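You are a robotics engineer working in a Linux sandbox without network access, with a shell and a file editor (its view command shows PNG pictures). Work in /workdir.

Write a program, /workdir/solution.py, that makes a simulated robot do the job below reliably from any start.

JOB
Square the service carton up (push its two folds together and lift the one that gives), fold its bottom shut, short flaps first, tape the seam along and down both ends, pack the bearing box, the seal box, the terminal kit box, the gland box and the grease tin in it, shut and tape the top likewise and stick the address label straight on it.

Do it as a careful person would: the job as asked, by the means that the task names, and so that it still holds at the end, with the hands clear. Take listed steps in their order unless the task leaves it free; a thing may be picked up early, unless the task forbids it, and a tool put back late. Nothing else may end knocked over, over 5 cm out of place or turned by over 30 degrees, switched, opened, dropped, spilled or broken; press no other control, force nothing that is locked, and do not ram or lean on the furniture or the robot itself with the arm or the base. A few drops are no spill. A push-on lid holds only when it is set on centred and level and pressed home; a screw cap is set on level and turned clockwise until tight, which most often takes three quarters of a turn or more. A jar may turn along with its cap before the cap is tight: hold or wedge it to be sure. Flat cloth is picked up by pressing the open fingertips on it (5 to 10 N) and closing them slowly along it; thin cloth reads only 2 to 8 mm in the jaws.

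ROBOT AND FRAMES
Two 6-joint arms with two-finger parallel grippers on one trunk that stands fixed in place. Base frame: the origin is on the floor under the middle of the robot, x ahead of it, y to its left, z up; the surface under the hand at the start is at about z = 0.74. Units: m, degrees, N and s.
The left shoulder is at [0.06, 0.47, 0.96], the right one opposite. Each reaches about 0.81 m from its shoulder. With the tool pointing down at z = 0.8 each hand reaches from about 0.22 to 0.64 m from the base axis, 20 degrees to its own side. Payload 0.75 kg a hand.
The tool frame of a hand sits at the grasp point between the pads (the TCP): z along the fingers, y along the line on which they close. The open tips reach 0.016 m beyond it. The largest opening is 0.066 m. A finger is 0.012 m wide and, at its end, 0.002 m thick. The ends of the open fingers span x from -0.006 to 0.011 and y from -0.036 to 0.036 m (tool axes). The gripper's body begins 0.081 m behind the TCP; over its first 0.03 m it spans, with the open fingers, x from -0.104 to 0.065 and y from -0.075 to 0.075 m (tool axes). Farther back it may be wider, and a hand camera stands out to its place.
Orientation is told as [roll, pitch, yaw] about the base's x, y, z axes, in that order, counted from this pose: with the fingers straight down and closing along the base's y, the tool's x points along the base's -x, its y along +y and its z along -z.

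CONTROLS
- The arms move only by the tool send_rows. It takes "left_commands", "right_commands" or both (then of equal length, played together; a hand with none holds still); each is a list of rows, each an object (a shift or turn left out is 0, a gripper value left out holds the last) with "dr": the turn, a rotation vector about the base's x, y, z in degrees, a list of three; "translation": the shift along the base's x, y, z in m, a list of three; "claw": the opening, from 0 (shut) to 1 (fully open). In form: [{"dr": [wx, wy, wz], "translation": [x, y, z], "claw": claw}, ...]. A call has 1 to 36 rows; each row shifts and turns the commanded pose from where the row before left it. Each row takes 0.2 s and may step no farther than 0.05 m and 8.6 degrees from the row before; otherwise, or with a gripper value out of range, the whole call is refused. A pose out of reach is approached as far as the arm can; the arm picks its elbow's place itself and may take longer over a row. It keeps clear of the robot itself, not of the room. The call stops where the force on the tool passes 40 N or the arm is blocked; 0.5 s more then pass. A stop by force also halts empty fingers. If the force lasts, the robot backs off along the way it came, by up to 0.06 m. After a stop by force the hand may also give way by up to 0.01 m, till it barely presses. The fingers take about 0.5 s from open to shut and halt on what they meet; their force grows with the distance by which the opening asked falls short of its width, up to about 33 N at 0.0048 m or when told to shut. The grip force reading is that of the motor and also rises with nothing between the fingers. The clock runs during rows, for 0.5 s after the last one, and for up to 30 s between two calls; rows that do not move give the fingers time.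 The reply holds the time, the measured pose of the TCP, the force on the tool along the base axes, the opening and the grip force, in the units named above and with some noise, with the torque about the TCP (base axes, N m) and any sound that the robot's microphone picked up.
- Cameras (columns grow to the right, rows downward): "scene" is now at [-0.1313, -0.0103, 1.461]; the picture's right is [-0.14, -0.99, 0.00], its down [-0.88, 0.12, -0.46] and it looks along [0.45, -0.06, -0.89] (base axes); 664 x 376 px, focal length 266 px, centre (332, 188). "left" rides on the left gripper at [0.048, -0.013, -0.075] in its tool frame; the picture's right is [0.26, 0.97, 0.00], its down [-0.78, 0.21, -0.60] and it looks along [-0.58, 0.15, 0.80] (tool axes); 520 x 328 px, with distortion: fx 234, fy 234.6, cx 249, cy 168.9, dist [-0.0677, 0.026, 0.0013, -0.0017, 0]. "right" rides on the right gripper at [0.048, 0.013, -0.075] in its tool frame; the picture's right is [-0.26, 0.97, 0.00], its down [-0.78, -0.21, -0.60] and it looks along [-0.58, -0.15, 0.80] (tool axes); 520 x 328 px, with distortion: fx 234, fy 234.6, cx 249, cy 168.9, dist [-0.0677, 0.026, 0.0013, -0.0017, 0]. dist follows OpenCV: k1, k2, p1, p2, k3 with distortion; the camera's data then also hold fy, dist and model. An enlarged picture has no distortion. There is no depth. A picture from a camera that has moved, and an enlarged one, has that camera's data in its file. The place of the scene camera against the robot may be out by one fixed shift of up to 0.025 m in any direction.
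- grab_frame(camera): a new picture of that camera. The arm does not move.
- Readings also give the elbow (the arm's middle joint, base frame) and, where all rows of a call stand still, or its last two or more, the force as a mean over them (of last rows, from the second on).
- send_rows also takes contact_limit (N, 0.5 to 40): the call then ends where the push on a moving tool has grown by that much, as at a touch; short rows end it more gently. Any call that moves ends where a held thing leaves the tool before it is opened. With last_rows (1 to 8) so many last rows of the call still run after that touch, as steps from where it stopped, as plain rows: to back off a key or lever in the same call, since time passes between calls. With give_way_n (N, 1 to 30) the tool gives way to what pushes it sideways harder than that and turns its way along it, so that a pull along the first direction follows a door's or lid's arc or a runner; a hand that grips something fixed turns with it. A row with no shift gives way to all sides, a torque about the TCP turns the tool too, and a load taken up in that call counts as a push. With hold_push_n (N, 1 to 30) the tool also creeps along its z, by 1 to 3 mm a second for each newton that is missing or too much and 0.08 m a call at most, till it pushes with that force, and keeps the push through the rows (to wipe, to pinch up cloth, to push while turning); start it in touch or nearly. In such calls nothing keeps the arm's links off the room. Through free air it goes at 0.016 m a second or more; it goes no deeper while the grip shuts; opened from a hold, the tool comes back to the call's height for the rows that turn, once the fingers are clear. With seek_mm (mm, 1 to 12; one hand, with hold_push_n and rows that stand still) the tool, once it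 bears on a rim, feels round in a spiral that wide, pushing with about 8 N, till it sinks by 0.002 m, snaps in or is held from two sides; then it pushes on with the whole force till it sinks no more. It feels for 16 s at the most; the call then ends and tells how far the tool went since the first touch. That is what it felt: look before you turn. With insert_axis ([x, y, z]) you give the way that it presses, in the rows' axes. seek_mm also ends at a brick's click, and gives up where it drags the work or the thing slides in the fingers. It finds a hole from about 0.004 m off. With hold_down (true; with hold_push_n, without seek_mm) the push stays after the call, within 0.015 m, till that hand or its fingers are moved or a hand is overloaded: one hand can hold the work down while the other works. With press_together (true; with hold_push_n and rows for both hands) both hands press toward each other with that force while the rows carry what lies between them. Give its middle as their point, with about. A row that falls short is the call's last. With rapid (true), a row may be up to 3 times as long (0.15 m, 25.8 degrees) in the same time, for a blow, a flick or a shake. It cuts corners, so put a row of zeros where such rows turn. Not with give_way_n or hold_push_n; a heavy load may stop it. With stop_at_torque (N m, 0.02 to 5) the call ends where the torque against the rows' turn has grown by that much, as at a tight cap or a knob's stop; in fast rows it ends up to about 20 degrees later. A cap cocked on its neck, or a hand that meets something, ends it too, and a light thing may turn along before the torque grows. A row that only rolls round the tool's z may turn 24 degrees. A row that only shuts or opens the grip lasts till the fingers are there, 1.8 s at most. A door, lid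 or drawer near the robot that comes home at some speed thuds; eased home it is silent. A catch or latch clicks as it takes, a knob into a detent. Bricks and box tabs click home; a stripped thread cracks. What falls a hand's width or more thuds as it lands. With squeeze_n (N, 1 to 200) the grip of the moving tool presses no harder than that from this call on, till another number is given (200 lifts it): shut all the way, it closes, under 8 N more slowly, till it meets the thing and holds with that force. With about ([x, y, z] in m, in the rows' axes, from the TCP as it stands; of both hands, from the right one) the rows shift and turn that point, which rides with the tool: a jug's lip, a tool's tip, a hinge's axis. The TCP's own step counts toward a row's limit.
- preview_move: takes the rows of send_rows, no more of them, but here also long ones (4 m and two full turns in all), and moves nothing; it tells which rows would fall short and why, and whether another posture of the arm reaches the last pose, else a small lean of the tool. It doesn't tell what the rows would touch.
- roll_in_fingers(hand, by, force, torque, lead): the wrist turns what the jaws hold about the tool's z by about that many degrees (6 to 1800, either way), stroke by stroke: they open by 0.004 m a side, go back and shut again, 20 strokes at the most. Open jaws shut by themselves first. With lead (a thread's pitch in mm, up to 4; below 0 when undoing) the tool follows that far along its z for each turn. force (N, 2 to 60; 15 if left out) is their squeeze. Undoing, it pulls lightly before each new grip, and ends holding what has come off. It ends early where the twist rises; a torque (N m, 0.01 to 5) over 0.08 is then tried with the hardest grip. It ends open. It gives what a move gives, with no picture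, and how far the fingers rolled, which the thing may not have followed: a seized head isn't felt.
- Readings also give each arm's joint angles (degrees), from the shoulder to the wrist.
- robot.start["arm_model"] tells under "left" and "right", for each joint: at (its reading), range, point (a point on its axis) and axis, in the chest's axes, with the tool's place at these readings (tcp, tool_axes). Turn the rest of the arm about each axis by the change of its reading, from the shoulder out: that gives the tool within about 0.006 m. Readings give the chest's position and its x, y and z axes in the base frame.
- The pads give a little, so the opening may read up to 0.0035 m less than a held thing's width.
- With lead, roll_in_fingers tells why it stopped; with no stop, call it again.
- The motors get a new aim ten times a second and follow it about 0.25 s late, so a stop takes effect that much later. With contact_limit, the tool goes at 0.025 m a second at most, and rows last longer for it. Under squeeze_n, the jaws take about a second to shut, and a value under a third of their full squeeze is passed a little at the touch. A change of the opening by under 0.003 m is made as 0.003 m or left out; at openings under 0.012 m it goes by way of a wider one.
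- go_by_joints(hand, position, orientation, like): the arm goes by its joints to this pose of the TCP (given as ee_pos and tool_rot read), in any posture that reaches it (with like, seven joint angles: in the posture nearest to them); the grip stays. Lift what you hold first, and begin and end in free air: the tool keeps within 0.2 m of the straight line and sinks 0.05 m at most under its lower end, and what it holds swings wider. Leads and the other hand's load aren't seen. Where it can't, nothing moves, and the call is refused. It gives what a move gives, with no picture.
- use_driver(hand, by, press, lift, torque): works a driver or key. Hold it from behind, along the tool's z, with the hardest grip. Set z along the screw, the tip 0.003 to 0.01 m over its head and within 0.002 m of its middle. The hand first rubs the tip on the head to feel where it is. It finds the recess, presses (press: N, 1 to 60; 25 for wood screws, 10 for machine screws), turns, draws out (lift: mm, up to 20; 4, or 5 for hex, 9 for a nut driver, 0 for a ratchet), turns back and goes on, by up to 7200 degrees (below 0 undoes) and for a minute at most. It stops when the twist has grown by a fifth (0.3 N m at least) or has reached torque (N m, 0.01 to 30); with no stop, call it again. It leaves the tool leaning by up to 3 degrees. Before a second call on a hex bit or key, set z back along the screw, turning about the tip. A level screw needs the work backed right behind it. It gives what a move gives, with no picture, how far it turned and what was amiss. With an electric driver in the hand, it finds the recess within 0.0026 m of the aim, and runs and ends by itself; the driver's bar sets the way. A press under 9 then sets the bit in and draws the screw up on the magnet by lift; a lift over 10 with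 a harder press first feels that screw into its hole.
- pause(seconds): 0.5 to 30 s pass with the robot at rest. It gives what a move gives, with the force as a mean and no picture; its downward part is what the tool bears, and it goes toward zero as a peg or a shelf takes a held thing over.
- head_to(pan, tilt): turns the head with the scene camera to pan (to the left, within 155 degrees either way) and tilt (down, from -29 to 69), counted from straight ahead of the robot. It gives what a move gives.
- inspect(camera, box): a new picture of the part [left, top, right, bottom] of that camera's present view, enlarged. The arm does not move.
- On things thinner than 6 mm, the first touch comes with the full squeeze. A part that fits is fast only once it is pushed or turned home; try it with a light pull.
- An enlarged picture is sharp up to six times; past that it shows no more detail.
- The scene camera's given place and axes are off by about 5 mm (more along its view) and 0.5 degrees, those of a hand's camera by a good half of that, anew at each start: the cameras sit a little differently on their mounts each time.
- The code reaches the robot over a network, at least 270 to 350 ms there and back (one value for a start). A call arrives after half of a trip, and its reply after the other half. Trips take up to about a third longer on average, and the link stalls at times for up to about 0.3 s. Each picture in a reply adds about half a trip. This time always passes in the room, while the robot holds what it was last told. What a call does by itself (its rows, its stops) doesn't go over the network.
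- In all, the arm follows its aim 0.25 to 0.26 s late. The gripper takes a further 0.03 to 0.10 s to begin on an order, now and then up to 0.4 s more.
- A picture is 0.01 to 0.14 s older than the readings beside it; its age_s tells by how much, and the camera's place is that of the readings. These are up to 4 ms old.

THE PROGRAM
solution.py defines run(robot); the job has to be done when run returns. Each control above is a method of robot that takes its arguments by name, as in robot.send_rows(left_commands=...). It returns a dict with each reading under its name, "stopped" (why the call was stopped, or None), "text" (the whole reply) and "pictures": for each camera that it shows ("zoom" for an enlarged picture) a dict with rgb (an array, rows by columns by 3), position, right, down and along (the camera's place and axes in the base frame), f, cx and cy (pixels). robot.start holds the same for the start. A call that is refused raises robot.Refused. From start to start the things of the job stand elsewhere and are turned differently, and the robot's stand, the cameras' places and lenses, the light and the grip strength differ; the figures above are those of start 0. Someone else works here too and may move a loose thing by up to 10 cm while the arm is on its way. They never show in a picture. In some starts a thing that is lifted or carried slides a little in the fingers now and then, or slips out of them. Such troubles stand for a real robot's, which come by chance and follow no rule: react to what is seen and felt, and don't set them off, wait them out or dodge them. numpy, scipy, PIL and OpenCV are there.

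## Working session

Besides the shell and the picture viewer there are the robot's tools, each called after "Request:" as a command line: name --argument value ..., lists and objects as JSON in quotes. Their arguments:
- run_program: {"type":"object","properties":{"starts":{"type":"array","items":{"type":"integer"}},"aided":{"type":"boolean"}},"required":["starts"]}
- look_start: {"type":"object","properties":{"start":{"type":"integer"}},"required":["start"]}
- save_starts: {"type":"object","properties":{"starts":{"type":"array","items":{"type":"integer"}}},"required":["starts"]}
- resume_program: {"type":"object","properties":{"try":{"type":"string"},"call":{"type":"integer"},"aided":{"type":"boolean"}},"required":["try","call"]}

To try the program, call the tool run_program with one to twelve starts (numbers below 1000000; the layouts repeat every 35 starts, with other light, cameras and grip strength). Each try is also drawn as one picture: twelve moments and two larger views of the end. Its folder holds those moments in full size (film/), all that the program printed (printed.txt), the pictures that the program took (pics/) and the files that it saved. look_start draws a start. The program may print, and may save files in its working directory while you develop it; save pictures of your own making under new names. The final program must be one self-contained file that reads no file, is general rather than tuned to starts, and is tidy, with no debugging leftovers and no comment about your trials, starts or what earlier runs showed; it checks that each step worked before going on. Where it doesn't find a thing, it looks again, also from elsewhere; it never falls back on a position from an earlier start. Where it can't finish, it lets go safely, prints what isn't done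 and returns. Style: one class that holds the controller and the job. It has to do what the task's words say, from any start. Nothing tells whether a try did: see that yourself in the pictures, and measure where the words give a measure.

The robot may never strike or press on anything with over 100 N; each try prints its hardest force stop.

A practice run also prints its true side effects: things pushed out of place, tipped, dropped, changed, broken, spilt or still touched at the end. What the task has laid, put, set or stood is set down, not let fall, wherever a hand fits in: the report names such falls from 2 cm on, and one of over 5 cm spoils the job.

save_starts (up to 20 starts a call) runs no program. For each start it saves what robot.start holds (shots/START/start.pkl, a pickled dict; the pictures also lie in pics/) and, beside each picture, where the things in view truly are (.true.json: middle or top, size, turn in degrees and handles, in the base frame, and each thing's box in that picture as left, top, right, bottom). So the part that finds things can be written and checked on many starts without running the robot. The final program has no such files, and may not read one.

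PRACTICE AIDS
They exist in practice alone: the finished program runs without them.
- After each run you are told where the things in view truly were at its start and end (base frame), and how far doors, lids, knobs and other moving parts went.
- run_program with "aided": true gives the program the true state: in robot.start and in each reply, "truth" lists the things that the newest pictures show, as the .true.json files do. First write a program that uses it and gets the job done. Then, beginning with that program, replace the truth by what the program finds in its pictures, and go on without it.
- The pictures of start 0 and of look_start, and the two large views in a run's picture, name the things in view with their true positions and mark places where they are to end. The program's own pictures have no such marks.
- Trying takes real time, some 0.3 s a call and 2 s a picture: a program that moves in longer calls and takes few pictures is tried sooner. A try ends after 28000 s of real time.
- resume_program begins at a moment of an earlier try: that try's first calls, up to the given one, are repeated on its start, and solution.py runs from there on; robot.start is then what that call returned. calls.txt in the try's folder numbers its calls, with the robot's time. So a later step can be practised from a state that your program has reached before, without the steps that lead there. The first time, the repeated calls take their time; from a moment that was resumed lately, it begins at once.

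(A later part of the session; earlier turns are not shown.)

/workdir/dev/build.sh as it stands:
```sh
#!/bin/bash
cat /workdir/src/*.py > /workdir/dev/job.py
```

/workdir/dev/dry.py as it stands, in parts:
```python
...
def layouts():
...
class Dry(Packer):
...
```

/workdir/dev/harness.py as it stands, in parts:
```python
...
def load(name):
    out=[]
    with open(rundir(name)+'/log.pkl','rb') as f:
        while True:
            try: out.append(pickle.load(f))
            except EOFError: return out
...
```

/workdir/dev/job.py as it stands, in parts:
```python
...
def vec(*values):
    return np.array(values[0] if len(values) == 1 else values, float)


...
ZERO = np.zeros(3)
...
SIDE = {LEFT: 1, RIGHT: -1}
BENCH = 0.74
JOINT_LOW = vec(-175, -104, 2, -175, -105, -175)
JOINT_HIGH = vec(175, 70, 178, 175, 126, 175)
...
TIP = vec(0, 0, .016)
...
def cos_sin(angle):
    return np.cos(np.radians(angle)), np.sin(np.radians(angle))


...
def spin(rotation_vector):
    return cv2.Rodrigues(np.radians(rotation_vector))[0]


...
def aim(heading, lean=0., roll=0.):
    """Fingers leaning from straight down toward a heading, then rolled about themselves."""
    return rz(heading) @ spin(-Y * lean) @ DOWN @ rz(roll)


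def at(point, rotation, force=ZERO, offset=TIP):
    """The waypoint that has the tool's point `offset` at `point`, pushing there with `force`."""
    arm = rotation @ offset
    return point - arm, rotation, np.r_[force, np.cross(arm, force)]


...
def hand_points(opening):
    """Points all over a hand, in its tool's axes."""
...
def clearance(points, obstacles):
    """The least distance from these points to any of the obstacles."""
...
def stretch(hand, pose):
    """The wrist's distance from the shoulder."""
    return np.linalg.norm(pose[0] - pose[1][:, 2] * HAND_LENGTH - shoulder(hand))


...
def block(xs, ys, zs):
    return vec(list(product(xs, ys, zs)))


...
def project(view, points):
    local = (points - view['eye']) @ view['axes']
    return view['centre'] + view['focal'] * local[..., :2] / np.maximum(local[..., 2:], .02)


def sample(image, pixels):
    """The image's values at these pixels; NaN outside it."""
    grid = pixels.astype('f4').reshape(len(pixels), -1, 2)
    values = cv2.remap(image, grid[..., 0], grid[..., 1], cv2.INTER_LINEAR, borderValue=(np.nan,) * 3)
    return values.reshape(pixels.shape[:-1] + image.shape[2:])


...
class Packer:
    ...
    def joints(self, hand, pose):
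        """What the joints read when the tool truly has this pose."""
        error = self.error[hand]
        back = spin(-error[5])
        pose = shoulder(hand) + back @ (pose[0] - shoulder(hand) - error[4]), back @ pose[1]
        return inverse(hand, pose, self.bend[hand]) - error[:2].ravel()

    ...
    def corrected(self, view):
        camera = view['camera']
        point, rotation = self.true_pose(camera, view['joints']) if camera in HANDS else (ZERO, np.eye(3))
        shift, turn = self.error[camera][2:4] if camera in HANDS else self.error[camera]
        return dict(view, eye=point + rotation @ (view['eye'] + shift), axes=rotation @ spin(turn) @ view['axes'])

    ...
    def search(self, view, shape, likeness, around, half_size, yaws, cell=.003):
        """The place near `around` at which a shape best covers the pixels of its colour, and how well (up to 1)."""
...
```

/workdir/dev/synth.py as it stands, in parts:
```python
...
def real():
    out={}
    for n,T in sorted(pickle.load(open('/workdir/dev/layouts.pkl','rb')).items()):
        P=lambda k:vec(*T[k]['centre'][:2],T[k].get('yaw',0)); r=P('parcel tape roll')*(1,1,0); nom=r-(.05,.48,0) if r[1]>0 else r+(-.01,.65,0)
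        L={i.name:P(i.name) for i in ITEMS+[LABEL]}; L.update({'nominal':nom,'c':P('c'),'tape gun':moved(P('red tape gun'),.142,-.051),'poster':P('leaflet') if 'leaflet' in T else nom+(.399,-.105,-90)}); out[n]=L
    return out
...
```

```bash
cd /workdir && cat > dev/t_up.py <<'E'
import sys; sys.path.insert(0,'/workdir/dev')
from dry import *
s=Dry(layouts()[21]); HP=hand_points(.05); PL=[(ZERO,vec(.36,1.6,.093))]
for y in (-.06,-.03):
 for p,xe in ((.41,.36),(.44,.395)):
  for lean in (-25,-18):
   for sw,a in ((20,.01),(30,.01),(25,.03)):
    out=[]
    for h in HANDS:
        st=0;m=999;cl=9;qs=[]
        for th,back in ((-90,.06),(-90,0),(-75,0),(-60,0),(-45,0),(-30,0),(-15,0),(0,0),(0,.05)):
            c,sn=cos_sin(-th); body=spin(Y*th); mid=vec(p+(xe-p)*(1+th/90),y,BENCH+.124*sn+.064*c+.02*(-90<th<0)); F=spin(X*-SIDE[h]*sw*np.clip((th+70)/50,0,1))
            w=at(mid+body@(vec(a,.087*SIDE[h],.04)+F@Z*.059),body@F@aim(0,lean),offset=TIP+Z*back); q=s.joints(h,w); qs.append(q)
            mm=np.minimum(q-JOINT_LOW,JOINT_HIGH-q); mm[4]=min(mm[4],q[4]); m=min(m,mm.min()); st=max(st,stretch(h,w)); cl=min(cl,clearance(w[0]+HP@w[1].T,PL))
        out.append((st,m,cl,np.abs(np.diff(qs,axis=0)).max()))
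    print(y,p,xe,lean,sw,a,*['st %.3f m %.0f pl %.3f dq %.0f|'%o for o in out])
E
python3 dev/t_up.py
```

```text
-0.06 0.41 0.36 -25 20 0.01 st 0.567 m 29 pl 0.028 dq 23| st 0.504 m 31 pl 0.028 dq 30|
-0.06 0.41 0.36 -25 30 0.01 st 0.534 m 33 pl 0.028 dq 25| st 0.479 m 31 pl 0.028 dq 35|
-0.06 0.41 0.36 -25 25 0.03 st 0.566 m 28 pl 0.036 dq 23| st 0.508 m 35 pl 0.036 dq 31|
-0.06 0.41 0.36 -18 20 0.01 st 0.546 m 31 pl 0.013 dq 23| st 0.482 m 25 pl 0.013 dq 30|
-0.06 0.41 0.36 -18 30 0.01 st 0.510 m 31 pl 0.013 dq 29| st 0.453 m 25 pl 0.013 dq 36|
-0.06 0.41 0.36 -18 25 0.03 st 0.543 m 33 pl 0.033 dq 25| st 0.484 m 29 pl 0.033 dq 32|
-0.06 0.44 0.395 -25 20 0.01 st 0.594 m 19 pl 0.036 dq 24| st 0.534 m 31 pl 0.036 dq 32|
-0.06 0.44 0.395 -25 30 0.01 st 0.562 m 27 pl 0.036 dq 25| st 0.510 m 32 pl 0.036 dq 35|
-0.06 0.44 0.395 -25 25 0.03 st 0.593 m 18 pl 0.048 dq 25| st 0.539 m 31 pl 0.048 dq 32|
-0.06 0.44 0.395 -18 20 0.01 st 0.572 m 28 pl 0.023 dq 23| st 0.510 m 26 pl 0.023 dq 32|
-0.06 0.44 0.395 -18 30 0.01 st 0.537 m 30 pl 0.023 dq 28| st 0.484 m 26 pl 0.023 dq 38|
-0.06 0.44 0.395 -18 25 0.03 st 0.570 m 27 pl 0.038 dq 24| st 0.514 m 29 pl 0.038 dq 34|
-0.03 0.41 0.36 -25 20 0.01 st 0.550 m 33 pl 0.028 dq 24| st 0.518 m 35 pl 0.028 dq 28|
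-0.03 0.41 0.36 -25 30 0.01 st 0.518 m 37 pl 0.028 dq 27| st 0.490 m 35 pl 0.028 dq 32|
-0.03 0.41 0.36 -25 25 0.03 st 0.549 m 32 pl 0.036 dq 25| st 0.521 m 36 pl 0.036 dq 28|
-0.03 0.41 0.36 -18 20 0.01 st 0.528 m 35 pl 0.013 dq 24| st 0.496 m 29 pl 0.013 dq 28|
-0.03 0.41 0.36 -18 30 0.01 st 0.494 m 35 pl 0.013 dq 30| st 0.465 m 29 pl 0.013 dq 33|
-0.03 0.41 0.36 -18 25 0.03 st 0.526 m 37 pl 0.033 dq 26| st 0.497 m 32 pl 0.033 dq 30|
-0.03 0.44 0.395 -25 20 0.01 st 0.577 m 26 pl 0.036 dq 26| st 0.547 m 30 pl 0.036 dq 30|
-0.03 0.44 0.395 -25 30 0.01 st 0.547 m 31 pl 0.036 dq 28| st 0.521 m 36 pl 0.036 dq 33|
-0.03 0.44 0.395 -25 25 0.03 st 0.578 m 24 pl 0.048 dq 26| st 0.551 m 31 pl 0.048 dq 30|
-0.03 0.44 0.395 -18 20 0.01 st 0.555 m 32 pl 0.023 dq 25| st 0.524 m 30 pl 0.023 dq 29|
-0.03 0.44 0.395 -18 30 0.01 st 0.522 m 34 pl 0.023 dq 29| st 0.495 m 30 pl 0.023 dq 35|
-0.03 0.44 0.395 -18 25 0.03 st 0.554 m 31 pl 0.038 dq 26| st 0.526 m 33 pl 0.038 dq 31|
```

```bash
cd /workdir && cat > dev/t_edge.py <<'E'
import sys,glob,re; sys.path.insert(0,'/workdir/dev')
from dry import *
import synth
R=synth.real(); done=set()
for f in sorted(glob.glob('runs/08[6]*/check.pkl')+glob.glob('runs/094*/check.pkl')):
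    n=int(re.search(r'start(\d+)',f)[1])
    if n in done: continue
    try: st=pickle.loads(pickle.load(open(f,'rb'))[1])[1]
    except Exception: continue
    done.add(n); s=Dry({}); s.__dict__.update(st); v=s.corrected(s.overview)
    xs=np.arange(.37,.19,-.004); c=sample(v['rgb'],project(v,block(xs,np.arange(-.55,.55,.01),[BENCH]).reshape(len(xs),-1,3)))
    light=np.percentile(c.mean(2),60,axis=1); light/=light[0]
    print(n,'%.3f'%(R[n]['nominal'][0]-.195),'%.3f'%xs[np.argmax(light<.85)],' '.join('%d'%(x*100) for x in light[12:42:2]))
E
python3 dev/t_edge.py
```

```text
10 0.245 0.250 96 96 95 93 93 95 94 94 97 55 38 75 68 55 54
12 0.195 0.222 98 99 99 98 98 97 97 95 91 90 90 90 90 45 46
14 0.295 0.298 95 95 97 74 43 61 83 81 80 80 79 79 80 51 47
16 0.295 0.306 106 106 78 46 49 84 81 82 81 79 79 78 55 53 54
23 0.195 0.222 107 106 107 107 107 107 105 103 96 91 95 96 97 39 38
3 0.195 0.218 101 101 102 102 98 99 98 98 97 96 94 95 96 69 43
5 0.295 0.294 101 102 96 88 48 43 71 71 72 72 72 73 74 71 46
0 0.245 0.258 98 98 97 97 97 97 97 95 81 33 61 72 48 47 49
1 0.195 0.226 101 97 96 93 95 98 98 96 96 94 92 92 72 49 50
2 0.245 0.246 99 98 98 99 97 96 97 96 96 91 43 39 69 55 50
22 0.245 0.242 101 101 101 101 101 101 101 102 102 102 69 39 65 64 60
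4 0.195 0.222 101 101 100 100 97 96 95 94 93 91 89 86 86 58 51
7 0.245 0.250 99 99 99 99 98 99 99 99 99 60 36 70 63 49 51
```

```bash
cd /workdir; wc -l src/*.py dev/*.py; ls runs | tail -5
```

```text
   392 src/00_head.py
   178 src/10_arms.py
   181 src/20_eyes.py
   294 src/30_erect.py
   123 src/40_tape.py
   250 src/50_pack.py
    21 src/60_close.py
    99 src/70_label.py
    31 src/90_run.py
    23 dev/boxfit.py
    34 dev/c1.py
     8 dev/calls.py
    27 dev/cam.py
    15 dev/cdata.py
    81 dev/dry.py
    21 dev/dry1.py
    23 dev/e1.py
    41 dev/e10.py
    41 dev/e10b.py
    30 dev/e11.py
    27 dev/e12.py
    10 dev/e13.py
    17 dev/e14.py
    15 dev/e15.py
    25 dev/e16.py
    17 dev/e17.py
    20 dev/e18.py
    25 dev/e19.py
    27 dev/e2.py
    16 dev/e20.py
    22 dev/e21.py
    46 dev/e22.py
    21 dev/e23.py
    15 dev/e24.py
    16 dev/e25.py
     8 dev/e26.py
    35 dev/e27.py
    17 dev/e28.py
    27 dev/e29.py
    16 dev/e3.py
    17 dev/e4.py
    19 dev/e5.py
    26 dev/e6.py
    30 dev/e7.py
    33 dev/e8.py
    33 dev/e9.py
    12 dev/ed.py
    55 dev/efit.py
    21 dev/fit2.py
    34 dev/fitk.py
    18 dev/go.py
    56 dev/harness.py
    18 dev/items_data.py
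  1569 dev/job.py
    10 dev/laydb.py
   142 dev/lib.py
    44 dev/mfit.py
    13 dev/mk.py
    12 dev/mont.py
    16 dev/plan.py
    31 dev/post.py
   118 dev/rig.py
    37 dev/sfit.py
    40 dev/sfit2.py
    34 dev/synth.py
    24 dev/t1.py
     7 dev/t2.py
     5 dev/t22.py
    19 dev/t_axis.py
    28 dev/t_cal.py
    46 dev/t_cal2.py
    24 dev/t_cone.py
    13 dev/t_edge.py
    29 dev/t_find.py
    17 dev/t_force.py
    10 dev/t_gun.py
    19 dev/t_gun2.py
    23 dev/t_gun3.py
    10 dev/t_items0.py
    17 dev/t_lab.py
    18 dev/t_lay.py
     7 dev/t_lay2.py
    26 dev/t_pick.py
    16 dev/t_print.py
    18 dev/t_print2.py
    44 dev/t_scene.py
    23 dev/t_site.py
    45 dev/t_slot.py
    15 dev/t_top.py
    17 dev/t_turn.py
    16 dev/t_up.py
    75 dev/wrap.py
    33 dev/x1.py
    18 dev/x2.py
    17 dev/x3.py
    22 dev/x4.py
     8 dev/xh.py
  5482 total
094_start22
094_start3
094_start4
094_start5
094_start7
```

```bash
cd /workdir; cat src/00_head.py
```

```text
"""Erects, packs, tapes and labels the service carton.

Lengths are in metres, angles in degrees. A pose is (position, rotation matrix) in the base frame; a waypoint
adds the wrench that the hand is to exert there. A place is (x, y, yaw) on the bench. A shape is a list of convex
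parts, each given by its corners. The carton's axes are u (along the seam), w (across it) and up.
"""
import re
from collections import namedtuple
from itertools import product

import cv2
import numpy as np
from scipy.ndimage import gaussian_filter1d
from scipy.optimize import minimize
from scipy.spatial.transform import Rotation


def vec(*values):
    return np.array(values[0] if len(values) == 1 else values, float)


X, Y, Z = np.eye(3)
ZERO = np.zeros(3)
DOWN = np.diag([-1., 1., -1.])
LEFT, RIGHT = HANDS = ('left', 'right')
SIDE = {LEFT: 1, RIGHT: -1}
BENCH = 0.74

JOINT_LOW = vec(-175, -104, 2, -175, -105, -175)
JOINT_HIGH = vec(175, 70, 178, 175, 126, 175)
STIFFNESS = vec(78, 180, 180, 50, 50, 10)           # N m per radian
UPPER_ARM, FOREARM, HAND_LENGTH = vec(.06, 0, .3), .3, .1998
EASY_REACH = .565                                   # farther from the shoulder the force reading is unusable
OPENING = .066
TIP = vec(0, 0, .016)
HULL = vec([(x, y * s, z) for s in (-1, 1) for x, y, z in (
    (0, .036, .016), (.022, .075, -.072), (-.022, .075, -.072), (.022, .075, -.1), (-.022, .075, -.1),
    (.065, .027, -.065), (.065, .027, -.092), (-.115, .022, -.1), (-.115, .022, -.145),
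    (.04, .04, -.22), (-.04, .04, -.22))])
CAMERA_EYE = {hand: vec(.048, -.013 * SIDE[hand], -.075) for hand in HANDS}

# How far things may be from where they read. An arm's rows: six joints, its camera's shift and turn, its foot's.
ARM_DOUBT = vec([1, .6, .6], [3, 3, 3], [.003] * 3, [.35] * 3, [.004] * 3, [.4, .4, .01])
SCENE_DOUBT = vec([.015] * 3, [.6] * 3)

HALF_CARTON = vec(.122, .087, 0)                    # to the middle of the walls
FLAP, FLOOR = .086, .008
AJAR = -43                                          # where the front top flap rests while the carton is packed
RIM_ON_FLAPS, RIM_ON_BOTTOM = .187, .104            # height of the long flaps' creases
TOP_SITE = vec(-.035, .02, -35)
SITE = vec(.39, -.05, -25)                          # where both hands reach the carton best

WARM = vec(1, 0, -1)


def unit(v):
    return v / np.linalg.norm(v, axis=-1, keepdims=True)


def cos_sin(angle):
    return np.cos(np.radians(angle)), np.sin(np.radians(angle))


def bearing(v):
    return np.degrees(np.arctan2(v[1], v[0]))


def wrap(angle, period=360):
    return (angle + period / 2) % period - period / 2


def spin(rotation_vector):
    return cv2.Rodrigues(np.radians(rotation_vector))[0]


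def rotvec(matrix):
    return Rotation.from_matrix(matrix).as_rotvec(degrees=True)


def rz(angle):
    return spin(Z * angle)


def aim(heading, lean=0., roll=0.):
    """Fingers leaning from straight down toward a heading, then rolled about themselves."""
    return rz(heading) @ spin(-Y * lean) @ DOWN @ rz(roll)


def at(point, rotation, force=ZERO, offset=TIP):
    """The waypoint that has the tool's point `offset` at `point`, pushing there with `force`."""
    arm = rotation @ offset
    return point - arm, rotation, np.r_[force, np.cross(arm, force)]


def shifted(pose, by=ZERO, force=ZERO):
    return at(pose[0] + by, pose[1], force, ZERO)


def facing(hand, eye, target, roll=0.):
    """The waypoint that has the hand's camera at `eye` and shows the target clear of the fingers."""
    sight = unit(target - eye)
    rotation = aim(bearing(sight), np.degrees(np.arccos(-sight[2])), roll) @ spin(vec(6 * SIDE[hand], 23, 0))
    return at(eye, rotation, offset=CAMERA_EYE[hand])


def blend(a, b, share):
    return (a[0] + (b[0] - a[0]) * share, spin(rotvec(b[1] @ a[1].T) * share) @ a[1],
            *(x + (y - x) * share for x, y in zip(a[2:], b[2:])))


def steps_between(a, b, shift, turn):
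    return int(np.ceil(max(np.linalg.norm(b[0] - a[0]) / shift, np.linalg.norm(rotvec(b[1] @ a[1].T)) / turn) - 1e-6))


def lowest(pose):
    return pose[0][2] + (HULL @ pose[1][2]).min()


def hand_points(opening):
    """Points all over a hand, in its tool's axes."""
    fingers = [(x * min(.006 + .32 * back, .028), side * min(opening / 2 + y, .075), .016 - back)
               for back in np.arange(0, .088, .011) for y in (0, .002 + .45 * back) for x in (-1, 1) for side in (-1, 1)]
    return np.r_[fingers, block((-.022, .022), np.linspace(-.075, .075, 7), (-.072, -.1)),
                 block([.065], (-.027, 0, .027), (-.065, -.092)), block((-.06, -.09, -.115), (-.022, .022), (-.1, -.145)),
                 block((-.04, 0, .04), (-.04, 0, .04), np.arange(-.11, -.3, -.03))]


def clearance(points, obstacles):
    """The least distance from these points to any of the obstacles."""
    def distance(place, size, rounding=0., slope=0.):
        local = (points - spot(place)) @ rz(place[2])
        beyond = np.abs(local[:, :2]) - size[:2] / 2 + rounding
        aside = np.linalg.norm(np.maximum(beyond, 0), axis=1) + np.minimum(beyond.max(1), 0) - rounding
        return np.maximum(aside, (local[:, 2] - size[2] - slope * local[:, 1]) / np.hypot(1, slope)).min()

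    return min(distance(*obstacle) for obstacle in obstacles)


def moved(place, x=0., y=0.):
    return place + rz(place[2]) @ vec(x, y, 0)


def shoulder(hand):
    return vec(.06, .47 * SIDE[hand], .96)


def stretch(hand, pose):
    """The wrist's distance from the shoulder."""
    return np.linalg.norm(pose[0] - pose[1][:, 2] * HAND_LENGTH - shoulder(hand))


def forward(hand, joints):
    """The tool's pose, and each joint's axis and pivot."""
    twist = -SIDE[hand] * Z
    point, rotation, hinges = shoulder(hand), np.eye(3), []
    for angle, axis, link in zip(joints, (twist, Y, Y, twist, Y, twist),
                                 (ZERO, UPPER_ARM, Z * FOREARM, ZERO, ZERO, Z * HAND_LENGTH)):
        hinges.append((rotation @ axis, point))
        rotation = rotation @ spin(axis * angle)
        point = point + rotation @ link
    return point, rotation, hinges


def jacobian(hand, joints):
    point, _, hinges = forward(hand, joints)
    axes, pivots = map(np.array, zip(*hinges))
    return np.c_[np.cross(axes, point - pivots), axes].T


def inverse(hand, pose, wrist_bend=1):
    """Joint angles with the elbow up and the wrist bent forward (1) or back (-1); NaN out of reach."""
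    wrist = pose[0] - pose[1][:, 2] * HAND_LENGTH - shoulder(hand)
    upper, crank = np.linalg.norm(UPPER_ARM), np.arctan2(UPPER_ARM[0], UPPER_ARM[2])
    cosine = (wrist @ wrist - upper ** 2 - FOREARM ** 2) / (2 * upper * FOREARM)
    if abs(cosine) > 1:
        return np.full(6, np.nan)
    bend = np.arccos(cosine)
    lift = np.degrees(np.arctan2(np.hypot(*wrist[:2]), wrist[2]) - crank
                      - np.arctan2(FOREARM * np.sin(bend), upper + FOREARM * cosine))
    waist, elbow = bearing(wrist), np.degrees(bend + crank)
    rest = (rz(waist) @ spin(Y * (lift + elbow))).T @ pose[1]
    sign = -SIDE[hand]
    return vec(sign * waist, lift, elbow, sign * bearing(rest[:, 2] * wrist_bend),
               wrist_bend * np.degrees(np.arccos(np.clip(rest[2, 2], -1, 1))), sign * bearing(rest[2, :2] * (-1, 1) * wrist_bend))


def block(xs, ys, zs):
    return vec(list(product(xs, ys, zs)))


def drum(x, y, radius, zs):
    return vec([(x + radius * c, y + radius * s, z) for c, s in zip(*cos_sin(np.arange(0, 360, 15))) for z in zs])


def spot(place, height=0.):
    return vec(place[0], place[1], BENCH + height)


def placed(shape, place):
    rotation = rz(place[2])
    return [spot(place) + part @ rotation.T for part in shape]


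def flat_carton():
    """The upper faces of the folded carton, about the middle of the wall that it lies on."""
    left = [block((-.1178, .046), (-.1356, .1356), [0]), block((-.1215, .05), (-.05, .05), [0])]
    right = [block((.054, .2878), (-.137, .137), [.0117]), block((.05, .2915), (-.052, .052), [.0117])]
    return [part + np.outer(.006 + .019 * part[:, 0], Z) for part in left] + right


def lying_carton(slant):
    part = block((-.124, .124), (-.136, .136), (0, .177))
    return [part + np.outer(part[:, 2] * np.radians(slant), X)]


def standing_carton(rim, flaps):
    """The carton with its upper flaps (at -u, +u, -w, +w) folded in by these angles from upright."""
    shape = [block((-.124, .124), (-.089, .089), (0, rim - .002))]
    for wall, angle in zip((-X, X, -Y, Y), flaps):
        half = np.where(wall, .002, HALF_CARTON - .005)
        flap = block((-half[0], half[0]), (-half[1], half[1]), (0, FLAP))
        shape.append(flap @ spin(np.cross(wall, Z) * angle).T + crease(wall, rim))
    return shape


def crease(wall, rim):
    return wall * HALF_CARTON + Z * (rim - .004 * abs(wall[0]))


def project(view, points):
    local = (points - view['eye']) @ view['axes']
    return view['centre'] + view['focal'] * local[..., :2] / np.maximum(local[..., 2:], .02)


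def sample(image, pixels):
    """The image's values at these pixels; NaN outside it."""
    grid = pixels.astype('f4').reshape(len(pixels), -1, 2)
    values = cv2.remap(image, grid[..., 0], grid[..., 1], cv2.INTER_LINEAR, borderValue=(np.nan,) * 3)
    return values.reshape(pixels.shape[:-1] + image.shape[2:])


def silhouette(pixels, shape, size):
    """The mask of a shape whose corners show at these pixels, and the rim of each part as corner indices."""
    mask, rims, first = np.zeros(size, 'f4'), [], 0
    for part in shape:
        rims.append(first + cv2.convexHull(pixels[first:first + len(part)].astype('f4'), returnPoints=False)[:, 0])
        cv2.fillConvexPoly(mask, (pixels[rims[-1]] * 16).round().astype('i4'), 1, shift=4)
        first += len(part)
    return mask, rims


def edge_marks(view, shape, tint, reach):
    """Looks across the shape's outline, `reach` pixels to each side, for where the tint ends.

    Gives each outline point as weights of the corners, its outward normal and the edge found (NaN for none).
    """
    corners = np.concatenate(shape)
    pixels, each = project(view, corners), np.eye(len(corners))
    mask, rims = silhouette(pixels, shape, view['rgb'].shape[:2])
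    weights, tangents = [], []
    for a, b in ((a, b) for rim in rims for a, b in zip(rim, np.roll(rim, -1))):
        count = min(int(np.linalg.norm(pixels[b] - pixels[a]) / 8 + .5), 40)
        weights += [each[a] + (each[b] - each[a]) * (i + .5) / count for i in range(count)]
        tangents += [pixels[b] - pixels[a]] * count
    weights, tangents = vec(weights), unit(vec(tangents))
    points, normals = project(view, weights @ corners), tangents[:, ::-1] * (1, -1)
    outer = sample(mask, points[:, None] + normals[:, None] * vec(2.5, 5, 8)[:, None]).max(1) < .5
    weights, tangents, points, normals = (x[outer] for x in (weights, tangents, points, normals))
    if not outer.any():
        return weights, normals, points
    offsets = np.arange(-reach - 4, reach + 4.01, .5)
    colours = sample(view['rgb'], points[:, None, None] + offsets[:, None, None] * normals[:, None, None]
                     + np.arange(-2, 3)[:, None] * tangents[:, None, None]).mean(2)
    fall = np.nan_to_num(-2 * gaussian_filter1d(colours @ tint, 2, axis=1, order=1))
    light = colours.max(2)
    fall[~(np.roll(light, -7, 1) > .35 * np.roll(light, 7, 1)) & (tint.sum() == 0)] = 0     # hidden by an arm
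    fall[:, :8] = fall[:, -8:] = 0
    best = np.clip(fall.argmax(1), 1, len(offsets) - 2)
    before, peak, after = (fall[np.arange(len(best)), best + i] for i in (-1, 0, 1))
    found = offsets[best] + .25 * (before - after) / np.minimum(before - 2 * peak + after, -1e-6)
    found[(peak < 4) | (before <= 0) | (after <= 0)] = np.nan
    return weights, normals, points + found[:, None] * normals


def confirmed(view, shape, tint):
    """The share of the shape's outline that lies on an edge of the picture."""
    weights, _, edges = edge_marks(view, shape, tint, 4)
    return np.sum(np.linalg.norm(project(view, weights @ np.concatenate(shape)) - edges, axis=1) < 1.5) / max(len(edges), 1)


def fit_outline(model, guess, doubt, tint, reach):
    """Tunes the values of `model` (values -> shape, views) until the shape's outline lies on the pictures' edges."""
    def misses(change):
        shape, views = model(guess + change * doubt)
        corners = np.concatenate(shape)
        return np.concatenate([((project(view, weights @ corners) - edges) * normals).sum(1)
                               for view, (weights, normals, edges) in zip(views, marks)])

    change = np.zeros(len(guess))
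    for pixels in np.r_[np.geomspace(reach, 4, 5).round(), 4]:
        shape, views = model(guess + change * doubt)
        marks = [edge_marks(view, shape, tint, pixels) for view in views]
        for scale in pixels / vec(3, 5, 7):
            miss = misses(change)
            slopes = np.nan_to_num([misses(change + step) - miss for step in np.eye(len(guess)) * .01]) / .01
            weighted = slopes * np.nan_to_num(.25 / (scale ** 2 + miss ** 2))
            change -= np.linalg.solve(weighted @ slopes.T + np.eye(len(guess)), weighted @ np.nan_to_num(miss) + change)
    return guess + change * doubt


def tan(colours):
    """How much like card these colours are, from 0 to 1."""
    red, green, blue = np.moveaxis(colours, -1, 0)
    return np.clip((red - blue) / (red + 1e-3) * 8 - .6, 0, 1) * (green > .68 * red) * (blue > .3 * red) * (red > .6)


def hued(hue, spread, saturation):
    def likeness(colours):
        hues, saturations, _ = cv2.split(cv2.cvtColor(colours.astype('f4'), cv2.COLOR_RGB2HSV))
        return (np.abs(wrap(hues - hue)) < spread) * np.clip((saturations - saturation) * 8, 0, 1)
    return likeness


def grey(colours):
    return np.clip(2 - 8 * np.ptp(colours, axis=-1) / (colours.max(-1) + 1e-3), 0, 1)


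def print_shades(item, points):
    """The shade that an item's top has at these points of it."""
    shades = np.zeros(points.shape[:-1])
    for half, low, high, shade in item.marks:
        inside = np.minimum(half * item.size[0] - np.abs(points[..., 0]),
                            (high - low) / 2 * item.size[1] - np.abs(points[..., 1] - (high + low) / 2 * item.size[1]))
        shades += (shade - shades) * np.clip(.5 + inside / .002, 0, 1)
    return shades


def fit_print(view, item, top, doubt):
    """Tunes the values of `top` (values -> pose of the item's top) until its print lies on the picture's.

    Gives the values and the likeness, up to 1.
    """
    points = block(*(np.linspace(-.47, .47, 60) * item.size[axis] for axis in (0, 1)), [0])
    shades, image = print_shades(item, points), cv2.GaussianBlur(view['rgb'] @ item.tint.astype('f4'), (0, 0), 1)

    def cost(change):
        origin, axes = top(change * doubt)
        seen = sample(image, project(view, origin + points @ axes.T))
        shown = ~np.isnan(seen)
        return .003 * change @ change - (np.corrcoef(seen[shown], shades[shown])[0, 1] if shown.mean() > .6 else 0)

    steps = np.eye(len(doubt))
    start = min(np.r_[steps * 0, steps, -steps, steps * 2, steps * -2], key=cost)
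    best = minimize(cost, start, method='Nelder-Mead', options=dict(initial_simplex=np.r_[[start], start + steps / 2], xatol=.02))
    return best.x * doubt, -best.fun


# The `marks` on an item's top show in `tint`; each is (half width, from, to, shade), in parts of the top's size.
Item = namedtuple('Item', 'name size tint likeness marks')
BOX_PRINT = (.35, .29, .39, .5), (.42, .04, .16, .45), (.3, -.13, -.02, .45), (.36, -.445, -.23, 1), (.27, -.41, -.27, .55)
BEARINGS = Item('bearing box', vec(.052, .052, .034), X, hued(212, 25, .2), BOX_PRINT)
SEALS = Item('seal box', vec(.045, .06, .024), X, hued(140, 35, .2), BOX_PRINT)
TERMINALS = Item('terminal kit box', vec(.05, .078, .036), Y, grey, BOX_PRINT)
GLANDS = Item('gland box', vec(.048, .07, .032), Z, hued(25, 20, .2), BOX_PRINT)
TIN = Item('grease tin', vec(.051, .051, .037), vec(.4, .4, -1), hued(55, 20, .12), [(.33, -.3, .3, 1)])
BOXES = [BEARINGS, SEALS, TERMINALS, GLANDS]
FEEDER = vec(.12, .118, .075)
LABEL = Item('address label', vec(.092, .13, .075), Z, grey,
             ((.413, -.438, .438, 1), (.33, .33, .39, .7), (.3, -.07, .18, .85), (.29, -.32, -.17, .55)))
PINCH, LABEL_W = .045, -.043                        # from the label's middle to the fingertips; from the seam to it

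# Degrees and metres by which a grasp differs from one straight down across an item's middle.
Grasp = namedtuple('Grasp', 'turn lean skew roll slide')

# `outline` is told from the bench by `tint`; `patch` is the part that has the thing's own colour.
Thing = namedtuple('Thing', 'name outline tint patch likeness yaws')

# The tape gun as it lies, about its roller: x from the handle to the roller, y toward the roll.
HANDLE = block((-.294, -.165), (.022, .0425), (.016, .043))
GUN = Thing('tape gun', [drum(-.105, .06, .054, (.005, .054)), HANDLE], WARM,
            [drum(-.105, .06, .037, [.055]), HANDLE], hued(0, 13, .3), range(-60, 61, 4))
SPARE_ROLL = Thing('spare roll', [drum(0, 0, .054, (0, .048))], WARM, [drum(0, 0, .054, (0, .048))], hued(30, 15, .35), [0])
ROLLER, GUN_GRIP, GUN_HEEL = vec(0, 0, .029), vec(-.187, .032, .019), vec(.008, -.007, 0)
ROLLER_RADIUS = .012


def gun_rotation(yaw, pitch, roll=90):
    return rz(yaw) @ spin(Y * pitch) @ spin(X * roll)


class Trouble(Exception):
    """A step has not worked."""
```

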